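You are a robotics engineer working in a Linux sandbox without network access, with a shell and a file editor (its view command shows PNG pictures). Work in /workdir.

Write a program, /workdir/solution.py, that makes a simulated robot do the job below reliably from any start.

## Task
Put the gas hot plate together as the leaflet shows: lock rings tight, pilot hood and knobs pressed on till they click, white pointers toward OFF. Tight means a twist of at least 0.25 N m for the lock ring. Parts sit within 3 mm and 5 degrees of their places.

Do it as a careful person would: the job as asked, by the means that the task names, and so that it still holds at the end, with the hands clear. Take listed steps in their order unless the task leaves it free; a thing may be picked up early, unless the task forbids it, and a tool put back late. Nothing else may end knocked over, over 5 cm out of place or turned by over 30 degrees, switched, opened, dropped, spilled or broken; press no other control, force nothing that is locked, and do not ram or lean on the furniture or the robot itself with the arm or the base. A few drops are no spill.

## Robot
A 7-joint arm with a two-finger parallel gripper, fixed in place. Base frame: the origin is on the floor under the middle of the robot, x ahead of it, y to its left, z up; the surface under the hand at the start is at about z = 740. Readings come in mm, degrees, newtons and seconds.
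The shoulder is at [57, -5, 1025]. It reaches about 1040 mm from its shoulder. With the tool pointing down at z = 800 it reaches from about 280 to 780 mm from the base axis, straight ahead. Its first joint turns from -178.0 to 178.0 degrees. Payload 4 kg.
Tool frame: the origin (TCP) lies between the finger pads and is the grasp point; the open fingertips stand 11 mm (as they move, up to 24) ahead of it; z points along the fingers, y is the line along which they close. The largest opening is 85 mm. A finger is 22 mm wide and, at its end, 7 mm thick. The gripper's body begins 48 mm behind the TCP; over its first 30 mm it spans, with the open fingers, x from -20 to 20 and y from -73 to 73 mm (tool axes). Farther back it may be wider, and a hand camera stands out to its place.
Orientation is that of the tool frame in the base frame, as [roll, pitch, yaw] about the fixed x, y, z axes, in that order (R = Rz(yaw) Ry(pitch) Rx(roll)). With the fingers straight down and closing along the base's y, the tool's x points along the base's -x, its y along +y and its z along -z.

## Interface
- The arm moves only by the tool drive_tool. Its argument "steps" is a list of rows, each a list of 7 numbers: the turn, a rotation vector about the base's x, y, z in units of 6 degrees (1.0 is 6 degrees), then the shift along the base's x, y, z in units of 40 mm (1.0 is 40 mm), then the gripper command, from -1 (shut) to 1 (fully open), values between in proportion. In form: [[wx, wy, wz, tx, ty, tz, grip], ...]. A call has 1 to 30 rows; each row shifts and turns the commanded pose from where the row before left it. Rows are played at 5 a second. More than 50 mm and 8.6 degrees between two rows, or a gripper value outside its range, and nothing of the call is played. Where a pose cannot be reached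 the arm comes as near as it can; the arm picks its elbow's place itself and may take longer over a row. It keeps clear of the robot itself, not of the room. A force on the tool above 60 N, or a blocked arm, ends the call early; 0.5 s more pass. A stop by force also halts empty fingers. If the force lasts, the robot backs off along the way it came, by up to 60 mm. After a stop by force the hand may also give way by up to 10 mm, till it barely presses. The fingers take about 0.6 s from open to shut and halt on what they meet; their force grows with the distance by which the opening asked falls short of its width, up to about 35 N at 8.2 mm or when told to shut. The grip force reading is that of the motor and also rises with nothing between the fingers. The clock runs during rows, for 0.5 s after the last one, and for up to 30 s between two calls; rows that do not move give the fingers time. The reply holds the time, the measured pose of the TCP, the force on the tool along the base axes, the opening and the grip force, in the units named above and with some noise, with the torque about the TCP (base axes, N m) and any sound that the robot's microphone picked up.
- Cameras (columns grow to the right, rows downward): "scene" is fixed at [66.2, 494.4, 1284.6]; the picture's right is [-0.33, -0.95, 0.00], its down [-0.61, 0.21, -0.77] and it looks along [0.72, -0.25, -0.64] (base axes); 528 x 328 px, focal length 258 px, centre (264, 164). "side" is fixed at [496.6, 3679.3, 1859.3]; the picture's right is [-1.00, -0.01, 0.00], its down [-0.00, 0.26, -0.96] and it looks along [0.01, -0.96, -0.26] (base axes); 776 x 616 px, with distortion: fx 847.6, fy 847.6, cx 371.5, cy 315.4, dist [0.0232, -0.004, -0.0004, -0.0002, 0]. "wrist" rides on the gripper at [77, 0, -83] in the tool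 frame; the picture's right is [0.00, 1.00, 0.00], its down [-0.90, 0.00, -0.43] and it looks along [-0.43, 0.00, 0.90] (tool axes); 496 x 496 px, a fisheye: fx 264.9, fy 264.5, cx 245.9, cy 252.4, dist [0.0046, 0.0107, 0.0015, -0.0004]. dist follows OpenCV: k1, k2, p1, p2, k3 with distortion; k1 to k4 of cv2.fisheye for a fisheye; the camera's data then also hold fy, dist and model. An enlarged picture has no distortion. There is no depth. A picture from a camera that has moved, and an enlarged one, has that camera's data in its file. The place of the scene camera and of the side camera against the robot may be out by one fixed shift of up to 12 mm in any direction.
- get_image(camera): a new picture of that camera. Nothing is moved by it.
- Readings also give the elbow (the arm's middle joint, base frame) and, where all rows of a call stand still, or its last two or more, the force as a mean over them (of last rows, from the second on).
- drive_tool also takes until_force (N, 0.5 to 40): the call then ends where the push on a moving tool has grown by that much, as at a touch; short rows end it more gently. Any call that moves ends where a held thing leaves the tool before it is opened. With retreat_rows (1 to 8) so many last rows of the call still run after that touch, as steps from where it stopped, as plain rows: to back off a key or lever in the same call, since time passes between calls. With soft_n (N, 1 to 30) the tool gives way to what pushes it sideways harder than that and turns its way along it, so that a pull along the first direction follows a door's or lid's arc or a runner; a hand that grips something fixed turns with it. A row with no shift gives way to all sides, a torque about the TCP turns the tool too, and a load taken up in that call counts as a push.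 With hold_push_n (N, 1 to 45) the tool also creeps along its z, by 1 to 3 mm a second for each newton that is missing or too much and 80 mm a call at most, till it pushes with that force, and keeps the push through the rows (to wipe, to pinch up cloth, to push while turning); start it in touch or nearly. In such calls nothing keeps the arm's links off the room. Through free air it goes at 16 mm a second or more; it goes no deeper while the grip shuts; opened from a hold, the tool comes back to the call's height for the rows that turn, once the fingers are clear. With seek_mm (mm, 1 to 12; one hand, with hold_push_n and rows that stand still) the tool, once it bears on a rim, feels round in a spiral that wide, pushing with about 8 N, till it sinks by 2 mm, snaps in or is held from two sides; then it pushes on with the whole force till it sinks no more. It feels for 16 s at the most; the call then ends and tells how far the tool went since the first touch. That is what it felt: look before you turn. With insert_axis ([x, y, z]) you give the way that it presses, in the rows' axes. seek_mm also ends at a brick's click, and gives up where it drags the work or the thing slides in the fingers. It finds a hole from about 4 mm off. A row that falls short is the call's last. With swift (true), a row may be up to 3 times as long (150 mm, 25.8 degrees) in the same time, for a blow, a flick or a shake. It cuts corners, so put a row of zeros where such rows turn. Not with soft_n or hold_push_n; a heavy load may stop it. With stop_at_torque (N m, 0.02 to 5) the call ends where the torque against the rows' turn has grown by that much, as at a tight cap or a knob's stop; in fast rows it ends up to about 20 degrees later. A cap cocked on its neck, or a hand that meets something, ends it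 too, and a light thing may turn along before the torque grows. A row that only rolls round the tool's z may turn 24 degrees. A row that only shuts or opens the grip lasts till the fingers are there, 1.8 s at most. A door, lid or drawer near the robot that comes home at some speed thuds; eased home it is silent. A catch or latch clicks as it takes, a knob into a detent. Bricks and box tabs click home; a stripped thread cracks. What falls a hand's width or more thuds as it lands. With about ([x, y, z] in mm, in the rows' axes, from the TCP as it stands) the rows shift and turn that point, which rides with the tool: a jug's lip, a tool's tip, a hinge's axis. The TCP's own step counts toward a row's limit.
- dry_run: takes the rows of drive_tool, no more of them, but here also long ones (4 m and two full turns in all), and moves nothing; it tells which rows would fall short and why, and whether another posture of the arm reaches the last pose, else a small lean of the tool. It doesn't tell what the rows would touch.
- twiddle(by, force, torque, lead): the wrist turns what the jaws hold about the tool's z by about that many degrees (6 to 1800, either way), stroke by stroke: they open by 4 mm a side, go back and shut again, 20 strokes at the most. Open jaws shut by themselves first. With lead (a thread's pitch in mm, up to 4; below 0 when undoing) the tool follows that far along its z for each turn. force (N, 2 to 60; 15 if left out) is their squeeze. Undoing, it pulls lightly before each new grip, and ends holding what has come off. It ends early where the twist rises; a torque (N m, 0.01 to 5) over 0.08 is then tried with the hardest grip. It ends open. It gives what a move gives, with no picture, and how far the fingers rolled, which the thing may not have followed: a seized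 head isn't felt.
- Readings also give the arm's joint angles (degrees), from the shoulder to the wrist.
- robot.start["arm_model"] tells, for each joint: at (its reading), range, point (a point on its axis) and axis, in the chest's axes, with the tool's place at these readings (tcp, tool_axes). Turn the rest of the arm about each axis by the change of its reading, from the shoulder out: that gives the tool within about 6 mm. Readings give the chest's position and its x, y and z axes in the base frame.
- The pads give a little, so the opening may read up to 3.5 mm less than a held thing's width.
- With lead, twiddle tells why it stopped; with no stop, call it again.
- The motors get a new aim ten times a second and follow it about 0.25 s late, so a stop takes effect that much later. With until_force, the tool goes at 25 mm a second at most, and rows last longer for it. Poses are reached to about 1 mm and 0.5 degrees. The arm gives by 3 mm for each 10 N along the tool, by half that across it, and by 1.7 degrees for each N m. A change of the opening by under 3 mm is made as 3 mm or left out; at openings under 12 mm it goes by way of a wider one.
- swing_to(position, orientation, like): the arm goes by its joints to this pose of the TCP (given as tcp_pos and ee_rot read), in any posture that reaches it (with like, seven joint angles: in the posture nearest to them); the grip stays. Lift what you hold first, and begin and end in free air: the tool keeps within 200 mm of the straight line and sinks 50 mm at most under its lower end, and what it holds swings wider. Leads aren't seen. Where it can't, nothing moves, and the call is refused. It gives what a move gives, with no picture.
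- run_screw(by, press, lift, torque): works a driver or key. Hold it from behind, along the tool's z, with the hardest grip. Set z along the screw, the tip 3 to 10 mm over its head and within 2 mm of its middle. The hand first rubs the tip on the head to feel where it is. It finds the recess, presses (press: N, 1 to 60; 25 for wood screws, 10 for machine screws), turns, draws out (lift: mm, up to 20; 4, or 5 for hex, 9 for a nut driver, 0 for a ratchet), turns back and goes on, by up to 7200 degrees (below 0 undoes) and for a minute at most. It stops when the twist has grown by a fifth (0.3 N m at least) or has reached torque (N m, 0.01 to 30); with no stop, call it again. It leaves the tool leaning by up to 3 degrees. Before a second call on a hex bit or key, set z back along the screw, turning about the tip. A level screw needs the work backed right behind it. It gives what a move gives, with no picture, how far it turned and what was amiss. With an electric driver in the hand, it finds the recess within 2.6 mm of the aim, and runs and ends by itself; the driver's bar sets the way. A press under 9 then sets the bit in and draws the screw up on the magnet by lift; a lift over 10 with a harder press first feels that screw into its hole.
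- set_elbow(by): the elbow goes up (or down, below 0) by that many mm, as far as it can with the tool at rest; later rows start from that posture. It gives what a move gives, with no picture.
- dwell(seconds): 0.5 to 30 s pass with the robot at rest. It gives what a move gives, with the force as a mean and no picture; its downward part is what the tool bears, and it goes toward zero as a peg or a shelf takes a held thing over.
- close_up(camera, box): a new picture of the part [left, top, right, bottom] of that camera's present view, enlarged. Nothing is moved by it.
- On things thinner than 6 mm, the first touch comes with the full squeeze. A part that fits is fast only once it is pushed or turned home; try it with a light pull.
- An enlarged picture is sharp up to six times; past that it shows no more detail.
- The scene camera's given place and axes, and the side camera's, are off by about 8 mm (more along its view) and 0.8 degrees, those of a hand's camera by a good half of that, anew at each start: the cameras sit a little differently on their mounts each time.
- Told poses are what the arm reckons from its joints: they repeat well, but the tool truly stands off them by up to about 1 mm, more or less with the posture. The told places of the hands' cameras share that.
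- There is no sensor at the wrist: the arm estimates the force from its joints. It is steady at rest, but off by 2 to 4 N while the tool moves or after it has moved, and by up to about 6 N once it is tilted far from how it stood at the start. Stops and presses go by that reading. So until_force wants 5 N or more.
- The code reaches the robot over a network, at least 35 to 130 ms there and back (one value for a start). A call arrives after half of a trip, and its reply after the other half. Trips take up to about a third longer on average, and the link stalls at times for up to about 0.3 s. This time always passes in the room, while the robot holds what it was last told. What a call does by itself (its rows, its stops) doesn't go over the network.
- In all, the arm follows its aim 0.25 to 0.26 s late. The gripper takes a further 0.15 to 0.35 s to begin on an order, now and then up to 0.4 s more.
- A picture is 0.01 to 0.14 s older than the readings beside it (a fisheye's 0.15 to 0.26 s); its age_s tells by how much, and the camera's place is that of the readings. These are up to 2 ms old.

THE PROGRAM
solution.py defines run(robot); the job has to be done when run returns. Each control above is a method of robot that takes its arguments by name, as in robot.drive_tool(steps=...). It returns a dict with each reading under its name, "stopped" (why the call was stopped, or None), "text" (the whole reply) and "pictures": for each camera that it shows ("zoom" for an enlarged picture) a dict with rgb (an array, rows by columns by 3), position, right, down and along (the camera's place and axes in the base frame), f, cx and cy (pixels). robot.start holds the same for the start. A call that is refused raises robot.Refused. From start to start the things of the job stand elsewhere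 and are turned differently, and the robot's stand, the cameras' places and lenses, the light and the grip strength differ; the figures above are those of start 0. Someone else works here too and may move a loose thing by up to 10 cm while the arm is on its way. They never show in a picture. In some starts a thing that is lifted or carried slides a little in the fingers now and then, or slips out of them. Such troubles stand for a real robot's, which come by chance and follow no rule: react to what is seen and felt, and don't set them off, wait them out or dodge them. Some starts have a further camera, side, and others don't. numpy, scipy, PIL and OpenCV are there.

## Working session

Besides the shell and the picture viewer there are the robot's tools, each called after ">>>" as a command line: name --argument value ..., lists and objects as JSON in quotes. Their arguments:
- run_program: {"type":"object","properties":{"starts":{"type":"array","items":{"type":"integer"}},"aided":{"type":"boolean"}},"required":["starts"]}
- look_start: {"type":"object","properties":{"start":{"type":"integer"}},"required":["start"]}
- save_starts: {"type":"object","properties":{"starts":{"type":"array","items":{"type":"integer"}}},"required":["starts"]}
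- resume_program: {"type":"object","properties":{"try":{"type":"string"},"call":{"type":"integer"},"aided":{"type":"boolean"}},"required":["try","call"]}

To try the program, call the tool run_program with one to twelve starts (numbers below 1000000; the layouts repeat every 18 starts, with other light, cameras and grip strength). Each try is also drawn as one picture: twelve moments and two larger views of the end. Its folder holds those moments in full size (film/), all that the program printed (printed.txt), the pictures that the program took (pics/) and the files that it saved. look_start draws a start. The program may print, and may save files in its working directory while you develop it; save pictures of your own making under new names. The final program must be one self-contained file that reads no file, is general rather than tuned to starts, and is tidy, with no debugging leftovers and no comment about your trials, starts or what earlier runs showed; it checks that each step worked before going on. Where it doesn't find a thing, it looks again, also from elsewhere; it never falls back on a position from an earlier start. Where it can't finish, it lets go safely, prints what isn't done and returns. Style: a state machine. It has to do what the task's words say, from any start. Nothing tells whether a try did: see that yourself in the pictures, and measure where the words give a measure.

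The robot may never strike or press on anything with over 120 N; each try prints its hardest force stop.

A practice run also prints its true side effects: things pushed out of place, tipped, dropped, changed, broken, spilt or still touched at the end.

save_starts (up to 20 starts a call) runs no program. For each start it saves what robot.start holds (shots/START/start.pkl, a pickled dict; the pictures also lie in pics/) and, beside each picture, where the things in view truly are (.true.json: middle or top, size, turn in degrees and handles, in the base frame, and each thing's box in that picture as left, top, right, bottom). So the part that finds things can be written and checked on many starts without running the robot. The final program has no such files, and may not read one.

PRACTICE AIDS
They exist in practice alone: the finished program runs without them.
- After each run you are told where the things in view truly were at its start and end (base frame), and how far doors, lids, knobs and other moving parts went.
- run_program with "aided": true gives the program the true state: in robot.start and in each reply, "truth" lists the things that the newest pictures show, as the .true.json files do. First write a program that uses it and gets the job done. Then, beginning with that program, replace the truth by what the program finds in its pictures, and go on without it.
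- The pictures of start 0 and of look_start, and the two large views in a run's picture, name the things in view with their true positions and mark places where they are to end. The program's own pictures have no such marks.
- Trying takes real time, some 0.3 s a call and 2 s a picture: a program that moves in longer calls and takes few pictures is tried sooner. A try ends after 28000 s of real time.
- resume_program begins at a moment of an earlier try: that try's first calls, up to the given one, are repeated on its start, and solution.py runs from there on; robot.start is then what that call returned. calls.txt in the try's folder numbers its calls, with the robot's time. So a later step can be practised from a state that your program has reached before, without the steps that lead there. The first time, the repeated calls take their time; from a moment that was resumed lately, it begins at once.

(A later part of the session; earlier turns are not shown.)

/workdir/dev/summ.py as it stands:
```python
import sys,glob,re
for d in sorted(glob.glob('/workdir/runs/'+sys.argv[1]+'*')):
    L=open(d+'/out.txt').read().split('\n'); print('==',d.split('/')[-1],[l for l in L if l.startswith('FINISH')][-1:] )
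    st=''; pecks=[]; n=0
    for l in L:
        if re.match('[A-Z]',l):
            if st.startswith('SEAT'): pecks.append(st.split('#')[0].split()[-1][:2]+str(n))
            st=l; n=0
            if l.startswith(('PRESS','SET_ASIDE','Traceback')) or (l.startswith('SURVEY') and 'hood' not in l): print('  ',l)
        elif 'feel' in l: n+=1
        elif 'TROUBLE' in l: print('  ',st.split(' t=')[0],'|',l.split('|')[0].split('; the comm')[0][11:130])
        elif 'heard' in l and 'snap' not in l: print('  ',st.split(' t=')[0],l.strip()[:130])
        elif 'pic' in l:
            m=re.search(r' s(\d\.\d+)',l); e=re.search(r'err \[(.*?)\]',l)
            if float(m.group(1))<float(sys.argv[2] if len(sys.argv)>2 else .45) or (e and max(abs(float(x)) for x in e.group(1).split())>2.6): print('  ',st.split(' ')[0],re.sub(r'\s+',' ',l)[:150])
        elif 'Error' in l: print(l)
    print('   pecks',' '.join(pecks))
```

```bash
cd /workdir && cat src/g_plan.py
```

```text
# ---------------------------------------------------------------- what stands where

FAR = 30.0                    # gaps wider than this are all alike


class Scene:
    """The plate, the parts fitted to it and the loose ones."""

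    def __init__(self, plate, palette, robot):
        self.plate, self.palette = plate, palette
        self.table = plate.p[2] - PLATE_HEIGHT
        self.body = Thing(PLATE, plate)
        middle = plate @ Pose([0, -19, -PLATE_HEIGHT], rot_z(0 if plate.local(robot)[1] < 0 else 180))
        self.leaflet = Thing(LEAFLET_ROOM, middle @ Pose([0, 165, 0], rot_x(-22)))
        self.fitted = [Thing(step.socket, plate @ Pose(step.place)) for step in leaflet_steps()
                       if step.kind in (HOOD, BOWL, KNOB)]
        self.loose = []
        self.mistaken = []        # sightings that proved false from close by
        self.stuck = []           # parts that cannot be taken till another is moved
        self.spots = []           # places where there is known to be table
        self.views = []

    def gap(self, points):
        """The least distance from the points to the table or a thing."""
        least = min(FAR, points[:, 2].min() - self.table)
        for thing in (self.body, self.leaflet, *self.fitted, *self.loose):
            near = points[np.linalg.norm(points - thing.middle, axis=1) < thing.kind.extent + FAR]
            if len(near):
                least = min(least, clearance(thing.kind.solids, thing.pose.local(near)).min() - thing.doubt)
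        return least

    def of_kind(self, kind):
        return [thing for thing in self.loose if thing.kind is kind]

    def has_fitted(self, thing):
        return any(other.kind is thing.kind and length(other.middle - thing.middle) < 5 for other in self.fitted)

    def plate_distance(self, point):
        """How far the point is from the plate as seen from above; below 0 over it."""
        x, y, _ = self.plate.local(point)
        return max(abs(x) - 180, y - 86, -140 - y)

    def levels(self, thing):
        """The heights of the surfaces on which a thing may have come to rest."""
        distance, reach = self.plate_distance(thing.middle), thing.kind.extent + thing.doubt
        levels = [level for level, near in ((self.table, distance > -reach - 10), (self.plate.p[2], distance < reach))
                  if near]
        for other in self.fitted:
            top = other.skin[:, 2].max()
            if (flat_distance(other.middle, thing.middle) < other.kind.radius + reach
                    and all(abs(top - level) > 15 for level in levels)):
                levels.append(top)
        return levels

    def suspect(self, view, pixel, kind, score):
        """A part that shows at a pixel; near the plate's edge it is in doubt on which level it lies."""
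        places = [view.on_plane(pixel, level + kind.middle[2]) for level in (self.plate.p[2], self.table)]
        distance = self.plate_distance(places[0])
        if abs(distance) < kind.radius / 2 + 5:
            return Thing(kind, Pose(np.mean(places, axis=0) - kind.middle), score, 35)
        return Thing(kind, Pose(places[int(distance > 0)] - kind.middle), score, 12)

    def beneath(self, point, kind):
        """A part that may have fallen straight down from a point."""
        level = self.table if self.plate_distance(point) > 0 else self.plate.p[2]
        return Thing(kind, Pose([*point[:2], level]), 0.1, 20)

    def hazard(self, point):
        """How bad it would be for a part to fall here."""
        outline = np.vstack([self.body.skin[::50], *self.spots])[:, :2].astype(np.float32)
        beyond = -cv2.pointPolygonTest(cv2.convexHull(outline), point[:2].tolist(), True)
        return 8 * ramp(beyond, -10, 30) + sum(thing.kind.top / 20 for thing in self.loose
                                               if flat_distance(thing.middle, point) < thing.kind.extent + 20)

    def neighbours(self, part, within):
        """The loose things that leave less than so much room around a part, the nearest first."""
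        def room(thing):
            return flat_distance(thing.middle, part.middle) - thing.kind.radius - part.kind.radius

        return sorted((thing for thing in self.loose if thing is not part and room(thing) < within), key=room)

    def covers(self, part):
        """The loose grates that stand over a part."""
        return [grate for grate in self.of_kind(GRATE) if part.kind is not GRATE
                and np.abs(grate.pose.local(part.middle)[:2]).max() < GRATE.radius + part.kind.radius / 2]

    def movable(self, things):
        """The first of the things that is not known to be stuck, or None."""
        return next((thing for thing in things if not among(thing, self.stuck)), None)

    def plausible(self, thing):
        x, y, _ = self.leaflet.pose.local(thing.middle)
        return self.plate_distance(thing.middle) > 5 and (abs(x) > 240 or y < -10) and not among(thing, self.mistaken)

    def gone(self, view, thing):
        """Whether the view shows bare table where the thing was."""
        points = thing.middle + disc(thing.kind.radius)
        return (view.sees(points).all() and view.pixel_size(thing.middle) < 2
                and self.palette.share("table", view.colours(points)).mean() > 0.92)

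    def bare(self, points):
        """For each of the points, how surely some picture has shown bare table there."""
        return np.max([view.sees(points) * self.palette.share("table", view.colours(points))
                       for view in self.views], axis=0)

    def update(self, view, kinds):
        """Takes in what a picture shows of the loose parts of these kinds."""
        view = view.behind([self.body, *self.fitted])
        self.views.append(view.behind([self.body]))
        seen = [thing for thing in find_parts(view, kinds, self.palette, self.table) if self.plausible(thing)]
        known = [thing for thing in self.loose if thing.kind in kinds and not self.gone(view, thing)]
        self.loose = distinct(seen + known, lambda thing: thing.score + 0.15 * (thing in seen))
        self.spots += [thing.middle for thing in self.loose if thing in seen and thing.score > 0.8
                       and all(flat_distance(thing.middle, spot) > 40 for spot in self.spots)]

    def enter(self, part):
        """Takes in a part that was made out from close by, in place of the sightings that it gave rise to."""
        may_cover = part.kind.large or part.skin[:, 2].min() > self.table + 4
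        self.loose = [thing for thing in self.loose if (may_cover and thing.kind.colour != part.kind.colour)
                      or thing.kind.radius > 1.5 * part.kind.radius or not clash(thing, part)
                      or flat_distance(thing.middle, part.middle) > part.kind.radius] + [part]


# ---------------------------------------------------------------- planning grasps and ways

SPARE = 16.0                  # by how much the jaws open wider than a part
FLOOR = 40.0                  # ways stay this high over the table, above any small part that was moved
PITCHES = sorted(range(-180, 180, 5), key=abs)
PAD_SPOTS = np.array([[x, 0, z] for x in range(-10, 11) for z in np.arange(-22, 4, 0.5)])


def grasp(thing, grip, turn, pitch):
    """The tool pose whose pads cover most of a grip's patch, and the share that they cover."""
    frame, axes = thing.pose @ grip.frame @ Pose(R=rot_z(turn)), tool_axes(0, pitch)
    centre = np.array([np.mean(grip.xs), grip.y, np.mean(grip.zs)])
    patch = (grid(np.unique(np.linspace(*grip.xs, 5)), [grip.y], 0)[:, None]
             + np.outer(np.linspace(*grip.zs, 8), UP)).reshape(-1, 3)
    on_pad = PAD_SPOTS[:, None] + (patch - centre) @ axes
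    cover = ramp(np.minimum(11 - np.abs(on_pad[..., 0]), -on_pad[..., 2]), -1, 2).mean(1)
    corners = centre + (np.array([[-11, 0, 0], [11, 0, 0]]) - PAD_SPOTS[:, None]) @ axes.T
    if abs(pitch) > 90:       # the part is upside down, and has to be laid on its side next
        cover *= np.all(np.sign(axes[0, 2]) * corners[..., 0] < thing.kind.radius - 1.5, axis=1)
    else:
        cover *= np.all(corners[..., 2] > grip.zs[0] - 0.3, axis=1)
    cover *= np.all((frame @ corners)[..., 2] > thing.skin[:, 2].min() + 1.5, axis=1)
    best = np.argmax(cover - 0.003 * np.abs(PAD_SPOTS[:, 0]))
    return frame @ Pose(centre - axes @ (PAD_SPOTS[best] + tip_reach(grip.width) * UP), axes), cover[best]


def pinches(thing, along):
    """Grips across the whole of a thing as it lies, in level directions from `along` on; it may turn in them."""
    grips = []
    for yaw, aside in product(along + np.arange(0, 180, 15), (0, -6, 6)):
        frame = Pose(thing.middle, rot_z(yaw))
        points = frame.local(thing.skin)
        low, high = points.min(0), points.max(0)
        (x, y, z), width = (low + high) / 2, high[1] - low[1]
        if width < OPEN - SPARE:
            grips.append(Grip(width, (low[2] + 1.5, z + 5), (x + aside, x + aside), y, (0, 180), False,
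                              thing.pose.inverse() @ frame, width))
    return grips


class Purpose(Enum):
    FIT = auto()
    SET_ASIDE = auto()
    TOW = auto()
    GIVE_BACK = auto()


@dataclass
class Plan:
    """How to hold a part (`hold` is its pose in the tool frame), whence to come at it and where to put it."""
    cost: float
    grip: Grip
    hold: Pose
    approach: np.ndarray
    targets: list
    target: Pose              # the easiest of the targets
    purpose: Purpose = Purpose.FIT


class Planner:
    """Chooses tool poses that the arm reaches with ease and that keep the hand clear."""

    def __init__(self, scene, reach):
        self.scene, self.reach = scene, reach
        self.failed = []          # tool poses at which something went wrong
        self.used = []            # places where a part was set aside

    def strain(self, tool):
        lean = angle_between(-UP, tool.R[:, 2])
        if lean > 66 or not (self.reach.allows(tool, 3) and self.reach.allows(tool.shifted(22 * UP))):
            return np.inf
        *_, sideways, _, roll = self.reach.polar(tool)
        span = length(self.reach.wrist(tool))
        stretch = ramp(self.reach.longest - span, 36, 3) + ramp(span, 310, 250)
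        repeats = sum(length(tool.p - pose.p) < 25 and length(tool.turn_to(pose)) < 18 for pose in self.failed)
        return (lean / 20) ** 2 + (sideways / 30) ** 2 + (roll / 110) ** 4 + 8 * stretch ** 2 + 3 * repeats

    def crowding(self, tool, opening):
        fingers, body = (tool @ points for points in hand_points(round(opening)))
        body_gap = self.scene.gap(body)
        finger_gap = self.scene.gap(fingers + UP) if body_gap > 2 else 0
        if finger_gap < 1.1:
            return np.inf
        return 4 * ramp(body_gap, 18, 5) ** 2 + 12 * ramp(body_gap, 5, 2) + 4 * ramp(finger_gap, 2.5, 1.1)

    def easiest(self, tools, opening, bound=np.inf):
        """The cost and the index of the best of the poses; the index is None if none is below the bound."""
        strains, best = [self.strain(tool) for tool in tools], None
        for index in np.argsort(strains):
            if strains[index] >= bound:
                break
            cost = strains[index] + self.crowding(tools[index], opening)
            if cost < bound:
                bound, best = cost, index
        return bound, best

    def approach(self, part, tool, opening):
        """A direction from which the hand gets to a grasp, and shuts, without meeting anything else; or None."""
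        if self.scene.gap(tool @ np.vstack([hand_points(round(opening - shut))[0] for shut in (4, 8, 12)]) + UP) < 0:
            return None
        fingers, body = hand_points(round(opening))
        for way in UP, -tool.R[:, 2]:
            points = np.vstack([tool.shifted(back * way) @ np.vstack([fingers, body]) for back in (0, 12, 26, 45)])
            if clearance(part.kind.solids, part.pose.local(points)).min() > 0 and self.scene.gap(points + UP) > 1:
                return way
        return None

    def putting(self, hold, opening, targets, bound=np.inf):
        """The cost of the easiest of the targets for a part that is held so, and that target or None."""
        targets = [target for target in targets if abs(target.R[2] @ hold.R[1]) < 0.3]
        cost, best = self.easiest([target @ hold.inverse() for target in targets], opening, bound)
        return cost, None if best is None else targets[best]

    def carry(self, part, grips, targets):
        """The best way to take a part and to put it at one of the targets, or None."""
        best, bound = None, np.inf
        for pitch, grip in product(PITCHES, grips):
            opening = grip.width + SPARE
            turns = [turn for turn in grip.turns
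                     if (axes := part.pose.R @ grip.frame.R @ tool_axes(turn, pitch))[2, 2] < -0.4
                     and abs(axes[2, 1]) < 0.25 and (angle_between(-UP, axes[:, 2]) / 20) ** 2 < bound]
            tools, covers = zip(*(grasp(part, grip, turn, pitch) for turn in turns)) if turns else ((), [0])
            if min(covers) < 0.3:
                continue
            cost = 4 * (1 - min(covers)) + 2 * (not grip.steady)
            taking, pick = self.easiest(tools, opening, bound - cost)
            if pick is None:
                continue
            hold = tools[pick].inverse() @ part.pose
            putting, target = self.putting(hold, opening, targets, bound - cost - taking)
            if target and (approach := self.approach(part, tools[pick], opening)) is not None:
                bound = cost + taking + putting
                best = Plan(bound, grip, hold, approach, targets, target)
        return best

    def fitting(self, part, step):
        seats = [self.scene.plate @ Pose(step.place + step.seat * UP, rot_z(turn)) for turn in step.turns]
        return self.carry(part, [grip for grip in part.kind.grips if grip.steady], seats)

    def effort(self, part, spot):
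        """What speaks against a spot for putting a part aside, leaving out how much room there is."""
        return (abs(flat_distance(spot, self.reach.shoulder) - 540) / 50 + flat_distance(spot, part.middle) / 100
                + 6 * sum(flat_distance(spot, used) < 40 for used in self.used))

    def free_spots(self, part):
        """Places on the table that are roomy, handy, not far from the part, and were seen to be bare."""
        kind, scene = part.kind, self.scene

        def room(spot, radius):
            return min(12, *(scene.gap(disc(radius) + spot + height * UP) for height in (12, GRATE.level)))

        def effort(spot):
            return self.effort(part, spot) - room(spot, kind.extent + 35)

        def clutter(spot):
            points = disc(kind.extent + 25) + spot
            own = np.linalg.norm((points - part.middle)[:, :2], axis=1) < kind.extent + 5
            return ramp(np.maximum(scene.bare(points), own).mean(), 0.98, 0.88)

        spots = [(a + b) / 2 * [1, 1, 0] + scene.table * UP for a, b in combinations_with_replacement(scene.spots, 2)]
        spots = sorted((spot for spot in spots if room(spot, 1.2 * kind.radius) > 8), key=effort)
        return sorted(spots[:20], key=lambda spot: effort(spot) + 20 * clutter(spot))[:8]

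    def handiest(self, step, choices):
        """Of each list of poses, those from which the part is easy to fit; the better lists move up."""
        ranked = []
        for rank, poses in enumerate(choices):
            plans = [self.fitting(Thing(step.kind, pose), step) for pose in poses]
            costs = np.array([plan.cost if plan else np.inf for plan in plans])
            ranked.append((costs.min() + 1.5 * rank, list(compress(poses, costs < costs.min() + 3))))
        return [poses for _, poses in sorted(ranked, key=lambda entry: entry[0])]

    def detour(self, part, step):
        """A way to put the part down where it can be fitted from, or else more upright, or else with more room."""
        kind, spots = part.kind, self.free_spots(part)
        tilts = [kind.tilts[0], *(tilt for tilt in (45, 65, 75, 90) if tilt < part.pose.tilt - 15), part.pose.tilt]
        for tilt in tilts:
            height = -((kind.skin - kind.middle) @ rot_y(tilt)[2]).min()
            choices = [[Pose(spot + height * UP, rot_z(yaw) @ rot_y(tilt)) @ Pose(-kind.middle)
                        for yaw in range(0, 360, 30)] for spot in spots]
            if tilt == kind.tilts[0] and kind.symmetry:
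                choices = self.handiest(step, choices)
            for poses in choices:
                targets = [pose @ Pose(R=rot_z(roll)) for pose in poses for roll in (ALL_ROUND if tilt else [0])]
                plan = self.carry(part, kind.grips, targets)
                if plan:
                    return replace(plan, purpose=Purpose.SET_ASIDE)
        return None

    def uncovering(self, part):
        """A way to take a grate away from the stuck parts, or None; it may then stand over others."""
        scene, ticks = self.scene, range(-300, 301, 25)
        if part.kind is not GRATE or not scene.stuck:
            return None

        def effort(spot):
            covered = [thing for thing in scene.loose if overlap(Thing(GRATE, Pose(spot)), thing)]
            return self.effort(part, spot) + 5 * sum(thing.kind is not KNOB for thing in covered)

        feet = np.vstack([disc(18)[::3] + [*at, 0] for at in LEGS])
        spots = [spot for spot in grid(ticks, ticks, scene.table) + part.middle * [1, 1, 0]
                 if scene.plate_distance(spot) > GRATE.radius and flat_distance(spot, self.reach.shoulder) < 850
                 and all(flat_distance(spot, thing.middle) > 125 + thing.kind.radius for thing in scene.stuck)]
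        for spot, yaw in product(sorted(spots, key=effort), (0, 22, 45, 68)):
            pose = Pose(spot, rot_z(yaw))
            if scene.gap(pose @ GRATE.skin + 9 * UP) > 7 and scene.bare(pose @ feet).mean() > 0.95:
                plan = self.carry(part, GRATE.grips, [pose @ Pose(R=rot_z(turn)) for turn in range(0, 360, 90)])
                if plan:
                    return replace(plan, purpose=Purpose.SET_ASIDE)
        return None

    def free_places(self, part):
        """For each free spot, the poses in which the part rests there with the tilt that it has."""
        height = part.middle[2] - part.skin[:, 2].min()
        return [[Pose(spot + height * UP, rot_z(yaw) @ part.pose.R) @ Pose(-part.kind.middle) for yaw in ALL_ROUND]
                for spot in self.free_spots(part)]

    def free_place(self, part, hold, opening):
        """Where a held part can be put down as it hangs, or None."""
        targets = (self.putting(hold, opening, poses)[1] for poses in self.free_places(part))
        return next(filter(None, targets), None)

    def rescue(self, part):
        """A way to take a part anyhow out of a place in which its own grips have no room, or None."""
        grips = pinches(part, self.scene.plate.yaw)
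        plans = (self.carry(part, grips, poses) for poses in self.free_places(part)[:2])
        return next((replace(plan, purpose=Purpose.SET_ASIDE) for plan in plans if plan), None)

    def towing(self, part):
        """A way to draw a grate that stands far out nearer by one of its legs, or None."""
        if part.kind is not GRATE or part.pose.tilt > 3 or flat_distance(part.middle, self.reach.shoulder) < 830:
            return None
        for far, turn in product((140, 100, 60), (0, -20, 20, -40, 40)):
            target = part.pose.shifted(-far * rot_z(self.reach.azimuth(part.middle) + turn)[:, 0])
            way = [part.pose.toward(target, share) for share in np.linspace(0.2, 1, 9)]
            if all(self.scene.gap(pose @ part.kind.skin + 9 * UP) > 7 for pose in way):
                plan = self.carry(part, LEG_GRIPS, [target])
                if plan and all(self.crowding(pose @ plan.hold.inverse(), plan.grip.width) < np.inf for pose in way):
                    return replace(plan, purpose=Purpose.TOW)
        return None

    def plan(self, part, step, due):
        """How to fit the part if it is due, or else how to move it; None if it cannot be taken."""
        self.scene.loose.remove(part)
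        plan = self.fitting(part, step) if due else None
        if plan is None or plan.cost > 12:
            plan = self.towing(part) or plan or self.uncovering(part) or self.detour(part, step) or self.rescue(part)
        self.scene.loose.append(part)
        return plan

    def lifted(self, stations, points, margin):
        """Poses at the stations, raised as far as it takes to keep the points clear; None if that cannot be."""
        def pose(station, height):
            return self.reach.drawn_in(self.reach.from_polar([*station[:2], height, *station[3:]]), margin)

        def clear(station, height):
            placed = pose(station, height) @ points
            return placed[:, 2].min() > self.scene.table + FLOOR and self.scene.gap(placed) > 16

        heights = np.arange(min(stations[0, 2], stations[-1, 2]), self.scene.table + 450, 10)
        least = np.array([next((height for height in heights if clear(station, height)), np.inf)
                          for station in stations])
        if np.isinf(least).any():
            return None
        least[[0, -1]] = np.maximum(least[[0, -1]], stations[[0, -1], 2])
        places = np.array([pose(station, station[2]).p[:2] for station in stations])
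        along = np.cumsum([0, *np.linalg.norm(np.diff(places, axis=0), axis=1)])
        heights = (least - np.maximum(np.abs(along - along[:, None]) - 20, 0)).max(1)
        if all(map(clear, stations, heights)):
            return list(map(pose, stations, heights))
        return None

    def crossing(self, start, goal, opening, load):
        """Poses from above the start to above the goal; a load goes low and, if it can, over bare table."""
        points = np.vstack([*hand_points(round(opening)), load])
        line, ways = np.linspace(start, self.reach.polar(goal), 21), []
        for inward in (0, 60, 130):
            stations = line - np.outer(np.sin(np.linspace(0, np.pi, len(line))), [0, inward, 0, 0, 0, 0])
            way = self.lifted(stations, points, 22 if len(load) else 12)
            if way and not len(load):
                return way
            if way and all(map(self.reach.allows, way)):
                ways.append(way)
        if not ways:
            raise Trouble("no clear way was found")
        return min(ways, key=lambda way: sum(length(b.p - a.p) * (1 + self.scene.hazard(a @ load.mean(0)))
                                             for a, b in zip(way, way[1:])))
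```

>>> run_program --starts '[144,148,149,150,151,152,153]' --aided true

```text
start 144: the program ran to its end; ended at 927 s after 491 calls; force stops 0; side effects: none; picture: runs/040_start144/film.png
truly, at the start (base frame, mm): gas hot plate middle [691.0, 48.0, 786.0], turned -86.0 degrees; drip bowl middle [535.0, 330.0, 748.0], turned -87.0 degrees; large burner head middle [498.0, -112.0, 752.0], turned -151.0 degrees; large burner cap middle [502.0, 143.0, 747.0], turned -104.0 degrees; pan grate middle [757.0, 435.0, 771.0], turned -18.0 degrees; drip bowl middle [565.0, -241.0, 748.0], turned -174.0 degrees; small burner head middle [480.0, 223.0, 752.0], turned -89.0 degrees; small burner cap middle [508.0, -10.0, 747.0], turned -126.0 degrees; pan grate middle [733.0, -246.0, 771.0], turned -89.0 degrees; lock ring middle [536.0, 476.0, 746.0], turned 120.0 degrees; gas knob middle [605.0, 462.0, 753.0], turned -2.0 degrees; lock ring middle [515.0, -486.0, 746.0], turned -108.0 degrees; gas knob middle [781.0, -392.0, 753.0], turned 37.0 degrees; pilot hood middle [745.0, 307.0, 749.0], turned 167.0 degrees
truly, at the end (base frame, mm): gas hot plate middle [691.0, 48.0, 786.0], turned -86.0 degrees; drip bowl middle [716.0, -42.0, 818.0], turned -158.0 degrees; large burner head middle [703.0, 141.0, 832.0], turned -117.0 degrees; large burner cap middle [704.0, 141.0, 844.0], turned -100.0 degrees; pan grate middle [704.0, 141.0, 833.0], turned -86.0 degrees; drip bowl middle [704.0, 141.0, 818.0], turned -111.0 degrees; small burner head middle [716.0, -43.0, 832.0], turned -130.0 degrees; small burner cap middle [717.0, -43.0, 844.0], turned -137.0 degrees; pan grate middle [716.0, -43.0, 833.0], turned -86.0 degrees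; lock ring middle [703.0, 141.0, 819.0], turned 97.0 degrees; gas knob middle [591.0, 133.0, 827.0], turned -86.0 degrees; lock ring middle [716.0, -43.0, 819.0], turned -92.0 degrees; gas knob middle [604.0, -51.0, 827.0], turned -86.0 degrees; pilot hood middle [709.0, 49.0, 825.0], turned 167.0 degrees
The hot plate is put together.

start 148: the program ran to its end; ended at 863 s after 472 calls; force stops 0; side effects: none; picture: runs/040_start148/film.png
truly, at the start (base frame, mm): gas hot plate middle [741.0, -15.0, 786.0], turned 86.0 degrees; drip bowl middle [519.0, 282.0, 748.0], turned -85.0 degrees; large burner head middle [538.0, -116.0, 752.0], turned -64.0 degrees; large burner cap middle [497.0, 91.0, 747.0], turned -7.0 degrees; pan grate middle [766.0, 365.0, 771.0], turned -53.0 degrees; drip bowl middle [541.0, -286.0, 748.0], turned -89.0 degrees; small burner head middle [482.0, 163.0, 752.0], turned -83.0 degrees; small burner cap middle [514.0, -30.0, 747.0], turned -22.0 degrees; pan grate middle [755.0, -394.0, 771.0], turned 56.0 degrees; lock ring middle [614.0, 399.0, 746.0], turned -162.0 degrees; gas knob middle [495.0, 433.0, 753.0], turned 87.0 degrees; lock ring middle [546.0, -483.0, 746.0], turned 19.0 degrees; gas knob middle [536.0, -411.0, 753.0], turned 166.0 degrees; pilot hood middle [474.0, -193.0, 749.0], turned 52.0 degrees
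truly, at the end (base frame, mm): gas hot plate middle [741.0, -15.0, 786.0], turned 86.0 degrees; drip bowl middle [730.0, 78.0, 818.0], turned -118.0 degrees; large burner head middle [716.0, -106.0, 832.0], turned -54.0 degrees; large burner cap middle [717.0, -106.0, 844.0], turned -27.0 degrees; pan grate middle [716.0, -105.0, 833.0], turned -94.0 degrees; drip bowl middle [716.0, -106.0, 818.0], turned -77.0 degrees; small burner head middle [730.0, 78.0, 832.0], turned -92.0 degrees; small burner cap middle [730.0, 78.0, 844.0], turned 1.0 degrees; pan grate middle [730.0, 79.0, 833.0], turned 86.0 degrees; lock ring middle [729.0, 78.0, 819.0], turned 174.0 degrees; gas knob middle [841.0, 70.0, 827.0], turned 86.0 degrees; lock ring middle [716.0, -106.0, 819.0], turned 46.0 degrees; gas knob middle [828.0, -114.0, 827.0], turned 86.0 degrees; pilot hood middle [723.0, -14.0, 825.0], turned 176.0 degrees
PICK: the small burner cap is not where it was
The hot plate is put together.

start 149: the program ran to its end; ended at 1124 s after 599 calls; force stops 0; side effects: none; picture: runs/040_start149/film.png
truly, at the start (base frame, mm): gas hot plate middle [676.0, -13.0, 786.0], turned -93.0 degrees; drip bowl middle [478.0, 281.0, 748.0], turned -90.0 degrees; large burner head middle [492.0, -170.0, 752.0], turned -102.0 degrees; large burner cap middle [454.0, 89.0, 747.0], turned -65.0 degrees; pan grate middle [750.0, 283.0, 771.0], turned -83.0 degrees; drip bowl middle [473.0, -290.0, 748.0], turned -82.0 degrees; small burner head middle [579.0, 246.0, 752.0], turned -82.0 degrees; small burner cap middle [471.0, -84.0, 747.0], turned 108.0 degrees; pan grate middle [712.0, -353.0, 771.0], turned 102.0 degrees; lock ring middle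 [470.0, 426.0, 746.0], turned -6.0 degrees; gas knob middle [645.0, 497.0, 753.0], turned -148.0 degrees; lock ring middle [513.0, -520.0, 746.0], turned 114.0 degrees; gas knob middle [435.0, -437.0, 753.0], turned -175.0 degrees; pilot hood middle [423.0, -22.0, 749.0], turned -179.0 degrees
truly, at the end (base frame, mm): gas hot plate middle [676.0, -13.0, 786.0], turned -93.0 degrees; drip bowl middle [699.0, 80.0, 818.0], turned -121.0 degrees; large burner head middle [699.0, 78.0, 832.0], turned -74.0 degrees; large burner cap middle [699.0, 78.0, 844.0], turned -68.0 degrees; pan grate middle [699.0, 79.0, 833.0], turned -92.0 degrees; drip bowl middle [690.0, -105.0, 818.0], turned -52.0 degrees; small burner head middle [691.0, -105.0, 832.0], turned -129.0 degrees; small burner cap middle [691.0, -106.0, 844.0], turned 19.0 degrees; pan grate middle [690.0, -105.0, 833.0], turned 87.0 degrees; lock ring middle [698.0, 78.0, 819.0], turned -53.0 degrees; gas knob middle [586.0, 83.0, 827.0], turned -93.0 degrees; lock ring middle [690.0, -105.0, 819.0], turned 142.0 degrees; gas knob middle [578.0, -100.0, 827.0], turned -93.0 degrees; pilot hood middle [694.0, -13.0, 825.0], turned 160.0 degrees
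SEAT: stopped in row 4: the held thing left the tool; the commanded pose is now the measured one
SET_ASIDE: stopped in row 10: the held thing left the tool; the commanded pose is now the measured one
SET_ASIDE: no clear way was found
The hot plate is put together.

start 150: the program ran to its end; ended at 960 s after 535 calls; force stops 0; side effects: none; picture: runs/040_start150/film.png
truly, at the start (base frame, mm): gas hot plate middle [733.0, -36.0, 786.0], turned -85.0 degrees; drip bowl middle [563.0, 239.0, 748.0], turned -93.0 degrees; large burner head middle [542.0, -227.0, 752.0], turned -90.0 degrees; large burner cap middle [533.0, 63.0, 747.0], turned 134.0 degrees; pan grate middle [841.0, 271.0, 771.0], turned 22.0 degrees; drip bowl middle [552.0, -366.0, 748.0], turned -94.0 degrees; small burner head middle [515.0, 369.0, 752.0], turned 35.0 degrees; small burner cap middle [490.0, -105.0, 747.0], turned -74.0 degrees; pan grate middle [766.0, -365.0, 771.0], turned -89.0 degrees; lock ring middle [566.0, 469.0, 746.0], turned 60.0 degrees; gas knob middle [667.0, 312.0, 753.0], turned 101.0 degrees; lock ring middle [711.0, -497.0, 746.0], turned -13.0 degrees; gas knob middle [552.0, -507.0, 753.0], turned -108.0 degrees; pilot hood middle [484.0, -38.0, 749.0], turned -3.0 degrees
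truly, at the end (base frame, mm): gas hot plate middle [733.0, -35.0, 786.0], turned -85.0 degrees; drip bowl middle [744.0, 57.0, 818.0], turned -104.0 degrees; large burner head middle [744.0, 57.0, 832.0], turned -56.0 degrees; large burner cap middle [745.0, 57.0, 844.0], turned 123.0 degrees; pan grate middle [759.0, -126.0, 833.0], turned 5.0 degrees; drip bowl middle [758.0, -127.0, 818.0], turned -90.0 degrees; small burner head middle [759.0, -126.0, 832.0], turned -23.0 degrees; small burner cap middle [760.0, -127.0, 844.0], turned -70.0 degrees; pan grate middle [745.0, 58.0, 833.0], turned -85.0 degrees; lock ring middle [744.0, 58.0, 819.0], turned 5.0 degrees; gas knob middle [632.0, 49.0, 827.0], turned -86.0 degrees; lock ring middle [759.0, -126.0, 819.0], turned -45.0 degrees; gas knob middle [647.0, -135.0, 827.0], turned -86.0 degrees; pilot hood middle [751.0, -34.0, 825.0], turned -148.0 degrees
The hot plate is put together.

start 151: the program ran to its end; ended at 898 s after 494 calls; force stops 0; side effects: none; picture: runs/040_start151/film.png
truly, at the start (base frame, mm): gas hot plate middle [627.0, 59.0, 786.0], turned -91.0 degrees; drip bowl middle [462.0, 335.0, 748.0], turned -89.0 degrees; large burner head middle [399.0, -100.0, 752.0], turned -61.0 degrees; large burner cap middle [382.0, 146.0, 747.0], turned -104.0 degrees; pan grate middle [687.0, 424.0, 771.0], turned -68.0 degrees; drip bowl middle [481.0, -242.0, 748.0], turned -11.0 degrees; small burner head middle [404.0, 224.0, 752.0], turned -79.0 degrees; small burner cap middle [437.0, 2.0, 747.0], turned -93.0 degrees; pan grate middle [647.0, -225.0, 771.0], turned -92.0 degrees; lock ring middle [402.0, 445.0, 746.0], turned -157.0 degrees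; gas knob middle [394.0, 540.0, 753.0], turned -77.0 degrees; lock ring middle [413.0, -379.0, 746.0], turned 60.0 degrees; gas knob middle [757.0, -345.0, 753.0], turned -95.0 degrees; pilot hood middle [427.0, 77.0, 749.0], turned 125.0 degrees
truly, at the end (base frame, mm): gas hot plate middle [627.0, 59.0, 786.0], turned -91.0 degrees; drip bowl middle [647.0, 151.0, 818.0], turned -120.0 degrees; large burner head middle [648.0, 151.0, 832.0], turned -32.0 degrees; large burner cap middle [648.0, 151.0, 844.0], turned -120.0 degrees; pan grate middle [644.0, -33.0, 833.0], turned -91.0 degrees; drip bowl middle [642.0, -34.0, 818.0], turned 4.0 degrees; small burner head middle [644.0, -34.0, 832.0], turned -111.0 degrees; small burner cap middle [644.0, -33.0, 844.0], turned -94.0 degrees; pan grate middle [649.0, 151.0, 833.0], turned -91.0 degrees; lock ring middle [643.0, -34.0, 819.0], turned 138.0 degrees; gas knob middle [536.0, 153.0, 827.0], turned -91.0 degrees; lock ring middle [648.0, 150.0, 819.0], turned 101.0 degrees; gas knob middle [531.0, -31.0, 827.0], turned -91.0 degrees; pilot hood middle [645.0, 58.0, 825.0], turned 162.0 degrees
The hot plate is put together.

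start 152: the program ran to its end; ended at 1105 s after 558 calls; force stops 0; side effects: none; picture: runs/040_start152/film.png
truly, at the start (base frame, mm): gas hot plate middle [654.0, 118.0, 786.0], turned 94.0 degrees; drip bowl middle [511.0, 435.0, 748.0], turned -90.0 degrees; large burner head middle [393.0, -73.0, 752.0], turned -5.0 degrees; large burner cap middle [442.0, 173.0, 747.0], turned -166.0 degrees; pan grate middle [777.0, 484.0, 771.0], turned -119.0 degrees; drip bowl middle [453.0, -230.0, 748.0], turned 76.0 degrees; small burner head middle [423.0, 271.0, 752.0], turned -90.0 degrees; small burner cap middle [460.0, 77.0, 747.0], turned -89.0 degrees; pan grate middle [646.0, -222.0, 771.0], turned 105.0 degrees; lock ring middle [544.0, 546.0, 746.0], turned -9.0 degrees; gas knob middle [460.0, 537.0, 753.0], turned -11.0 degrees; lock ring middle [459.0, -437.0, 746.0], turned 29.0 degrees; gas knob middle [480.0, -367.0, 753.0], turned -12.0 degrees; pilot hood middle [428.0, -12.0, 749.0], turned 149.0 degrees
truly, at the end (base frame, mm): gas hot plate middle [654.0, 118.0, 786.0], turned 94.0 degrees; drip bowl middle [630.0, 208.0, 818.0], turned -131.0 degrees; large burner head middle [643.0, 26.0, 832.0], turned 14.0 degrees; large burner cap middle [644.0, 26.0, 844.0], turned 168.0 degrees; pan grate middle [642.0, 26.0, 833.0], turned -176.0 degrees; drip bowl middle [643.0, 25.0, 818.0], turned 112.0 degrees; small burner head middle [630.0, 209.0, 832.0], turned -100.0 degrees; small burner cap middle [630.0, 210.0, 844.0], turned -84.0 degrees; pan grate middle [629.0, 210.0, 833.0], turned 94.0 degrees; lock ring middle [630.0, 209.0, 819.0], turned -49.0 degrees; gas knob middle [741.0, 217.0, 827.0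], turned 94.0 degrees; lock ring middle [643.0, 25.0, 819.0], turned 103.0 degrees; gas knob middle [755.0, 33.0, 827.0], turned 94.0 degrees; pilot hood middle [636.0, 117.0, 825.0], turned -176.0 degrees
SEAT: the part has slipped from the fingers
The hot plate is put together.

start 153: the program ran to its end; ended at 952 s after 512 calls; force stops 0; side effects: none; picture: runs/040_start153/film.png
truly, at the start (base frame, mm): gas hot plate middle [715.0, 115.0, 786.0], turned -96.0 degrees; drip bowl middle [652.0, 457.0, 748.0], turned -84.0 degrees; large burner head middle [490.0, -323.0, 752.0], turned 132.0 degrees; large burner cap middle [505.0, 158.0, 747.0], turned 41.0 degrees; pan grate middle [863.0, 490.0, 771.0], turned 82.0 degrees; drip bowl middle [539.0, -156.0, 748.0], turned -89.0 degrees; small burner head middle [500.0, 282.0, 752.0], turned -146.0 degrees; small burner cap middle [509.0, 28.0, 747.0], turned 95.0 degrees; pan grate middle [794.0, -265.0, 771.0], turned -176.0 degrees; lock ring middle [542.0, 510.0, 746.0], turned 81.0 degrees; gas knob middle [553.0, 609.0, 753.0], turned -5.0 degrees; lock ring middle [671.0, -397.0, 746.0], turned -170.0 degrees; gas knob middle [632.0, -311.0, 753.0], turned -104.0 degrees; pilot hood middle [713.0, -111.0, 749.0], turned -2.0 degrees
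truly, at the end (base frame, mm): gas hot plate middle [715.0, 115.0, 786.0], turned -96.0 degrees; drip bowl middle [743.0, 205.0, 818.0], turned -136.0 degrees; large burner head middle [744.0, 204.0, 832.0], turned -174.0 degrees; large burner cap middle [744.0, 204.0, 844.0], turned 49.0 degrees; pan grate middle [723.0, 22.0, 833.0], turned 84.0 degrees; drip bowl middle [722.0, 22.0, 818.0], turned -64.0 degrees; small burner head middle [723.0, 21.0, 832.0], turned -167.0 degrees; small burner cap middle [723.0, 21.0, 844.0], turned 103.0 degrees; pan grate middle [744.0, 204.0, 833.0], turned 173.0 degrees; lock ring middle [743.0, 204.0, 819.0], turned 45.0 degrees; gas knob middle [632.0, 217.0, 827.0], turned -96.0 degrees; lock ring middle [723.0, 22.0, 819.0], turned 178.0 degrees; gas knob middle [611.0, 34.0, 827.0], turned -96.0 degrees; pilot hood middle [733.0, 113.0, 825.0], turned 172.0 degrees
The hot plate is put together.
```

```bash
cd /workdir/dev && python3 summ.py 040 | grep -E "==|pecks|TROUBLE" | cut -c1-150; grep -n -B8 -A42 "held thing left" ../runs/040_start149/out.txt | cut -c1-200 | head -110
```

```text
== 040_start144 ['FINISH  #489 t=923.8']
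   pecks ho1 bo1 bo1 ri1 ri1 he1 he1 ca1 ca1 gr1 gr1 kn1 kn1
== 040_start148 ['FINISH  #470 t=859.2']
   pecks ho1 bo1 bo2 ri1 ri1 he1 he1 ca1 ca1 gr1 gr1 kn1 kn1
== 040_start149 ['FINISH  #597 t=1120.5']
   pecks ho1 bo1 bo1 ri1 ri1 he1 he1 ca1 ca0 ca1 gr1 gr1 kn1 kn1
== 040_start150 ['FINISH  #533 t=956.5']
   pecks ho1 bo2 bo1 ri1 ri2 he1 he1 ca1 ca1 gr1 gr1 kn1 kn1
== 040_start151 ['FINISH  #492 t=895.3']
   pecks ho1 bo1 bo1 ri1 ri1 he1 he1 ca1 ca1 gr1 gr1 kn1 kn1
== 040_start152 ['FINISH  #556 t=1101.6']
   pecks ho1 bo1 bo1 ri2 ri1 he1 he1 ca1 ca1 gr1 gr1 kn1 kn0 kn1
== 040_start153 ['FINISH  #510 t=948.1']
   pecks ho1 bo1 bo1 ri1 ri1 he1 he1 ca1 ca1 gr1 gr1 kn1 kn1
148-   pic 79 examine s1.00 d [ 0.6  0.6 -0.1] turn [-0. -0.  0.] tilt 0.0 err [ 1.7 -1.1  2. ] true yaw 108.0 tilt 0 foot 740.0
149-PREPARE small burner cap #320 t=646.2
150-   plan FIT0  0.6 w44 (-0,-0,-3) (-0,0,7)
151-PICK small burner cap #320 t=646.2
152-   pic 80 cap s0.63 d [-0.2 -0.2 -0. ] turn [0. 0. 0.] tilt 0.0 err [ 1.6 -1.3  2. ] true yaw 108.0 tilt 0 foot 740.0
153-   pic 81 cap s0.55 d [ 0.  -0.1 -0. ] turn [0. 0. 0.] tilt 0.0 err [ 1.6 -1.4  2. ] true yaw 108.0 tilt 0 foot 740.0
154-   pic 82 hold s0.98 d [-1.9  0.1 -1.1] turn [-0.4 -0.7 -0. ] tilt 0.9 err [ 1.8 -0.6  0.2] true yaw 108.0 tilt 0 foot 784.0
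155-SEAT small burner cap #332 t=659.3
156:      #333 drive_tool [500.1, -80.1, 846.0] F [-0.2, 0.0, -1.6] w 6.8 stopped in row 4: the held thing left the tool
157:   TROUBLE stopped in row 4: the held thing left the tool; the commanded pose is now the measured one | #333 drive_tool 13  661.2 [500.1, -80.1, 846.0] [-179.8, 0.0, -10.2] F [-0.2, 0.0, -1.6] T [
158-RECOVER small burner cap #333 t=661.2
159-SEEK small burner cap #334 t=662.2
160-   suspects [(array([507., -52., 749.]), 1.34)] [([504.0, -50.0, 747.0], 180)]
161-LOCATE small burner cap #341 t=671.7
162-   pic 87 TUMBLED s0.46 d [-1.9 -0.7 -1.8] turn [132.7 105.8  17.5] tilt 180.0 err [ 1.6 -0.9  2.2] true yaw 165.0 tilt 180 foot 740.0
163-PREPARE small burner cap #348 t=681.7
164-   plan SET_ASIDE75  21.5 w44 (-58,-15,-76) (29,34,-41)
165-PICK small burner cap #348 t=681.7
166-   pic 88 cap s1.00 d [-1.6  0.1 -0.1] turn [0. 0. 0.] tilt 180.0 err [-0.  -0.8  2.1] true yaw 165.0 tilt 180 foot 740.0
167-   pic 89 cap s1.00 d [ 0.  -0.1 -0.1] turn [0. 0. 0.] tilt 180.0 err [-0.  -1.   2.1] true yaw 165.0 tilt 180 foot 740.0
168-   pic 90 hold s1.00 d [-0.  -0.5 -0.2] turn [ 0.1  0.3 -0.1] tilt 168.1 err [ 1.1 -0.9  1.9] true yaw 171.0 tilt 168 foot 779.0
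169-SET_ASIDE small burner cap #362 t=737.5
170:      #363 drive_tool [481.4, -133.6, 829.3] F [0.7, 0.7, 0.4] w 24.3 stopped in row 10: the held thing left the tool
171:   TROUBLE stopped in row 10: the held thing left the tool; the commanded pose is now the measured one | #363 drive_tool 22  740.2 [481.4, -133.6, 829.3] [162.8, -13.4, -54.1] F [0.7, 0.7, 0.4] T 
172-RECOVER small burner cap #363 t=740.2
173-SEEK small burner cap #364 t=741.2
174-   suspects [(array([ 453., -111.,  749.]), 1.32), (array([831., 342., 749.]), 0.64), (array([ 791., -354.,  749.]), 0.46), (array([840., 280., 749.]), 0.45)] [([448.0, -112.0, 747.0], 180)]
175-LOCATE small burner cap #371 t=751.1
176-   pic 95 TUMBLED s0.55 d [-1.8 -0.7 -4.1] turn [132.4 105.8  16.1] tilt 179.0 err [ 0.5 -0.6 -0.1] true yaw 120.0 tilt 180 foot 740.0
177-PREPARE small burner cap #378 t=761.4
178-   plan SET_ASIDE65  47.5 w44 (57,28,117) (32,38,-40)
179-PICK small burner cap #378 t=761.4
180-   pic 96 cap s0.81 d [-0.3 -0.6  0. ] turn [ 0. -0. -0.] tilt 179.0 err [ 0.2 -1.2 -0.1] true yaw 120.0 tilt 180 foot 740.0
181-   pic 97 cap s0.58 d [-0.1  0.2  0. ] turn [ 0. -0. -0.] tilt 179.0 err [ 0.  -1.  -0.1] true yaw 120.0 tilt 180 foot 740.0
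182-   pic 98 hold s1.00 d [ 0.3 -0.5  1.4] turn [ 0.1 -0.2 -0.1] tilt 178.9 err [ 1.1 -1.7  0.8] true yaw 120.0 tilt 180 foot 785.0
183-SET_ASIDE small burner cap #389 t=798.4
184-   TROUBLE no clear way was found | #388 dwell   798.4 [440.7, -125.5, 804.9] [-179.7, -63.8, 59.5] F [1.2, 1.7, -1.6] T [0.11, 0.0, 0.51] w 43.5 32.7
185-RECOVER small burner cap #389 t=798.4
186-SET_ASIDE small burner cap #390 t=800.2
187-   feel True left [0.02 0.26 3.55] F [3.2, 0.8, 1.7] above seat -0.4
188-LOCATE small burner cap #395 t=811.6
189-   pic 101 TUMBLED s0.74 d [-0.1  0.9 -0.8] turn [-148.9   71.8    5. ] tilt 179.9 err [ 1.2 -1.7  3.2] true yaw 44.0 tilt 180 foot 740.0
190-PREPARE small burner cap #403 t=821.8
191-   plan SET_ASIDE65  39.3 w44 (42,-49,40) (50,4,-85)
192-PICK small burner cap #403 t=821.8
193-   pic 102 cap s0.95 d [-1.2 -0.7 -0. ] turn [0. 0. 0.] tilt 179.9 err [-0.  -2.4  3.2] true yaw 44.0 tilt 180 foot 740.0
194-   pic 103 cap s0.67 d [ 0.1 -0.  -0. ] turn [0. 0. 0.] tilt 179.9 err [ 0.1 -2.4  3.1] true yaw 44.0 tilt 180 foot 740.0
195-   pic 104 hold s1.00 d [ 0.4 -0.5 -0.3] turn [-0.   0.7 -0.1] tilt 179.1 err [ 0.3 -1.8  2. ] true yaw 44.0 tilt 180 foot 785.0
196-SET_ASIDE small burner cap #414 t=850.9
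197-   feel True left [-0.18 -0.66  2.99] F [1.3, 0.7, 1.6] above seat -1.0
198-LOCATE small burner cap #420 t=866.0
199-   pic 107 TUMBLED s0.96 d [-0.  -0.  -0.2] turn [-0.  0.  0.] tilt 0.0 err [ 1.2 -1.5  2. ] true yaw -24.0 tilt 0 foot 740.0
200-PREPARE small burner cap #429 t=878.4
201-   plan FIT0  0.6 w44 (-0,0,-5) (0,0,7)
202-PICK small burner cap #429 t=878.4
203-   pic 108 cap s0.72 d [-0.4 -0.2 -0. ] turn [-0. -0.  0.] tilt 0.0 err [ 0.7 -1.8  2. ] true yaw -24.0 tilt 0 foot 740.0
204-   pic 109 cap s0.58 d [-0.2 -0.5 -0. ] turn [0. 0. 0.] tilt 0.0 err [ 0.5 -2.3  2. ] true yaw -24.0 tilt 0 foot 740.0
205-   pic 110 hold s0.99 d [-0.9  0.3 -0.4] turn [-0.8 -0.4  0. ] tilt 0.9 err [-0.  -1.3  0.4] true yaw -24.0 tilt 0 foot 784.0
206-SEAT small burner cap #440 t=894.4
207-   pic 111 hold s0.87 d [-0.1 -0.  -0.1] turn [-0.1  0.   0. ] tilt 0.3 err [ 0.6 -1.1  0.3] true yaw 19.0 tilt 1 foot 870.0
208-   pic 111 head s0.83 d [ 0.1 -0.7  0. ] turn [-0.  0. -0.] tilt 0.0 err [ 1.4 -1.1  2. ] true yaw -129.0 tilt 0 foot 820.0
209-   pic 111 head s0.83 d [ 0.1 -0.7  0. ] turn [-0.  0. -0.] tilt 0.0 err [ 1.4 -1.1  2. ] true yaw -129.0 tilt 0 foot 820.0
210-   feel False left [ 0.26 -0.56  1.84] F [-1.3, 1.0, 3.5] above seat -1.2
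211-CHECK small burner cap #448 t=907.5
212-   pic 113 cap s0.42 d [ 0.7  1.2 -0. ] turn [-0.  0. -0.] tilt 0.0 err [1.1 1.1 2.1] true yaw 19.0 tilt 0 foot 837.0
213-   pic 113 head s0.29 d [ 0.5 -0.4  0. ] turn [-0. -0. -0.] tilt 0.0 err [ 0.8 -0.7  2. ] true yaw -129.0 tilt 0 foot 820.0
```

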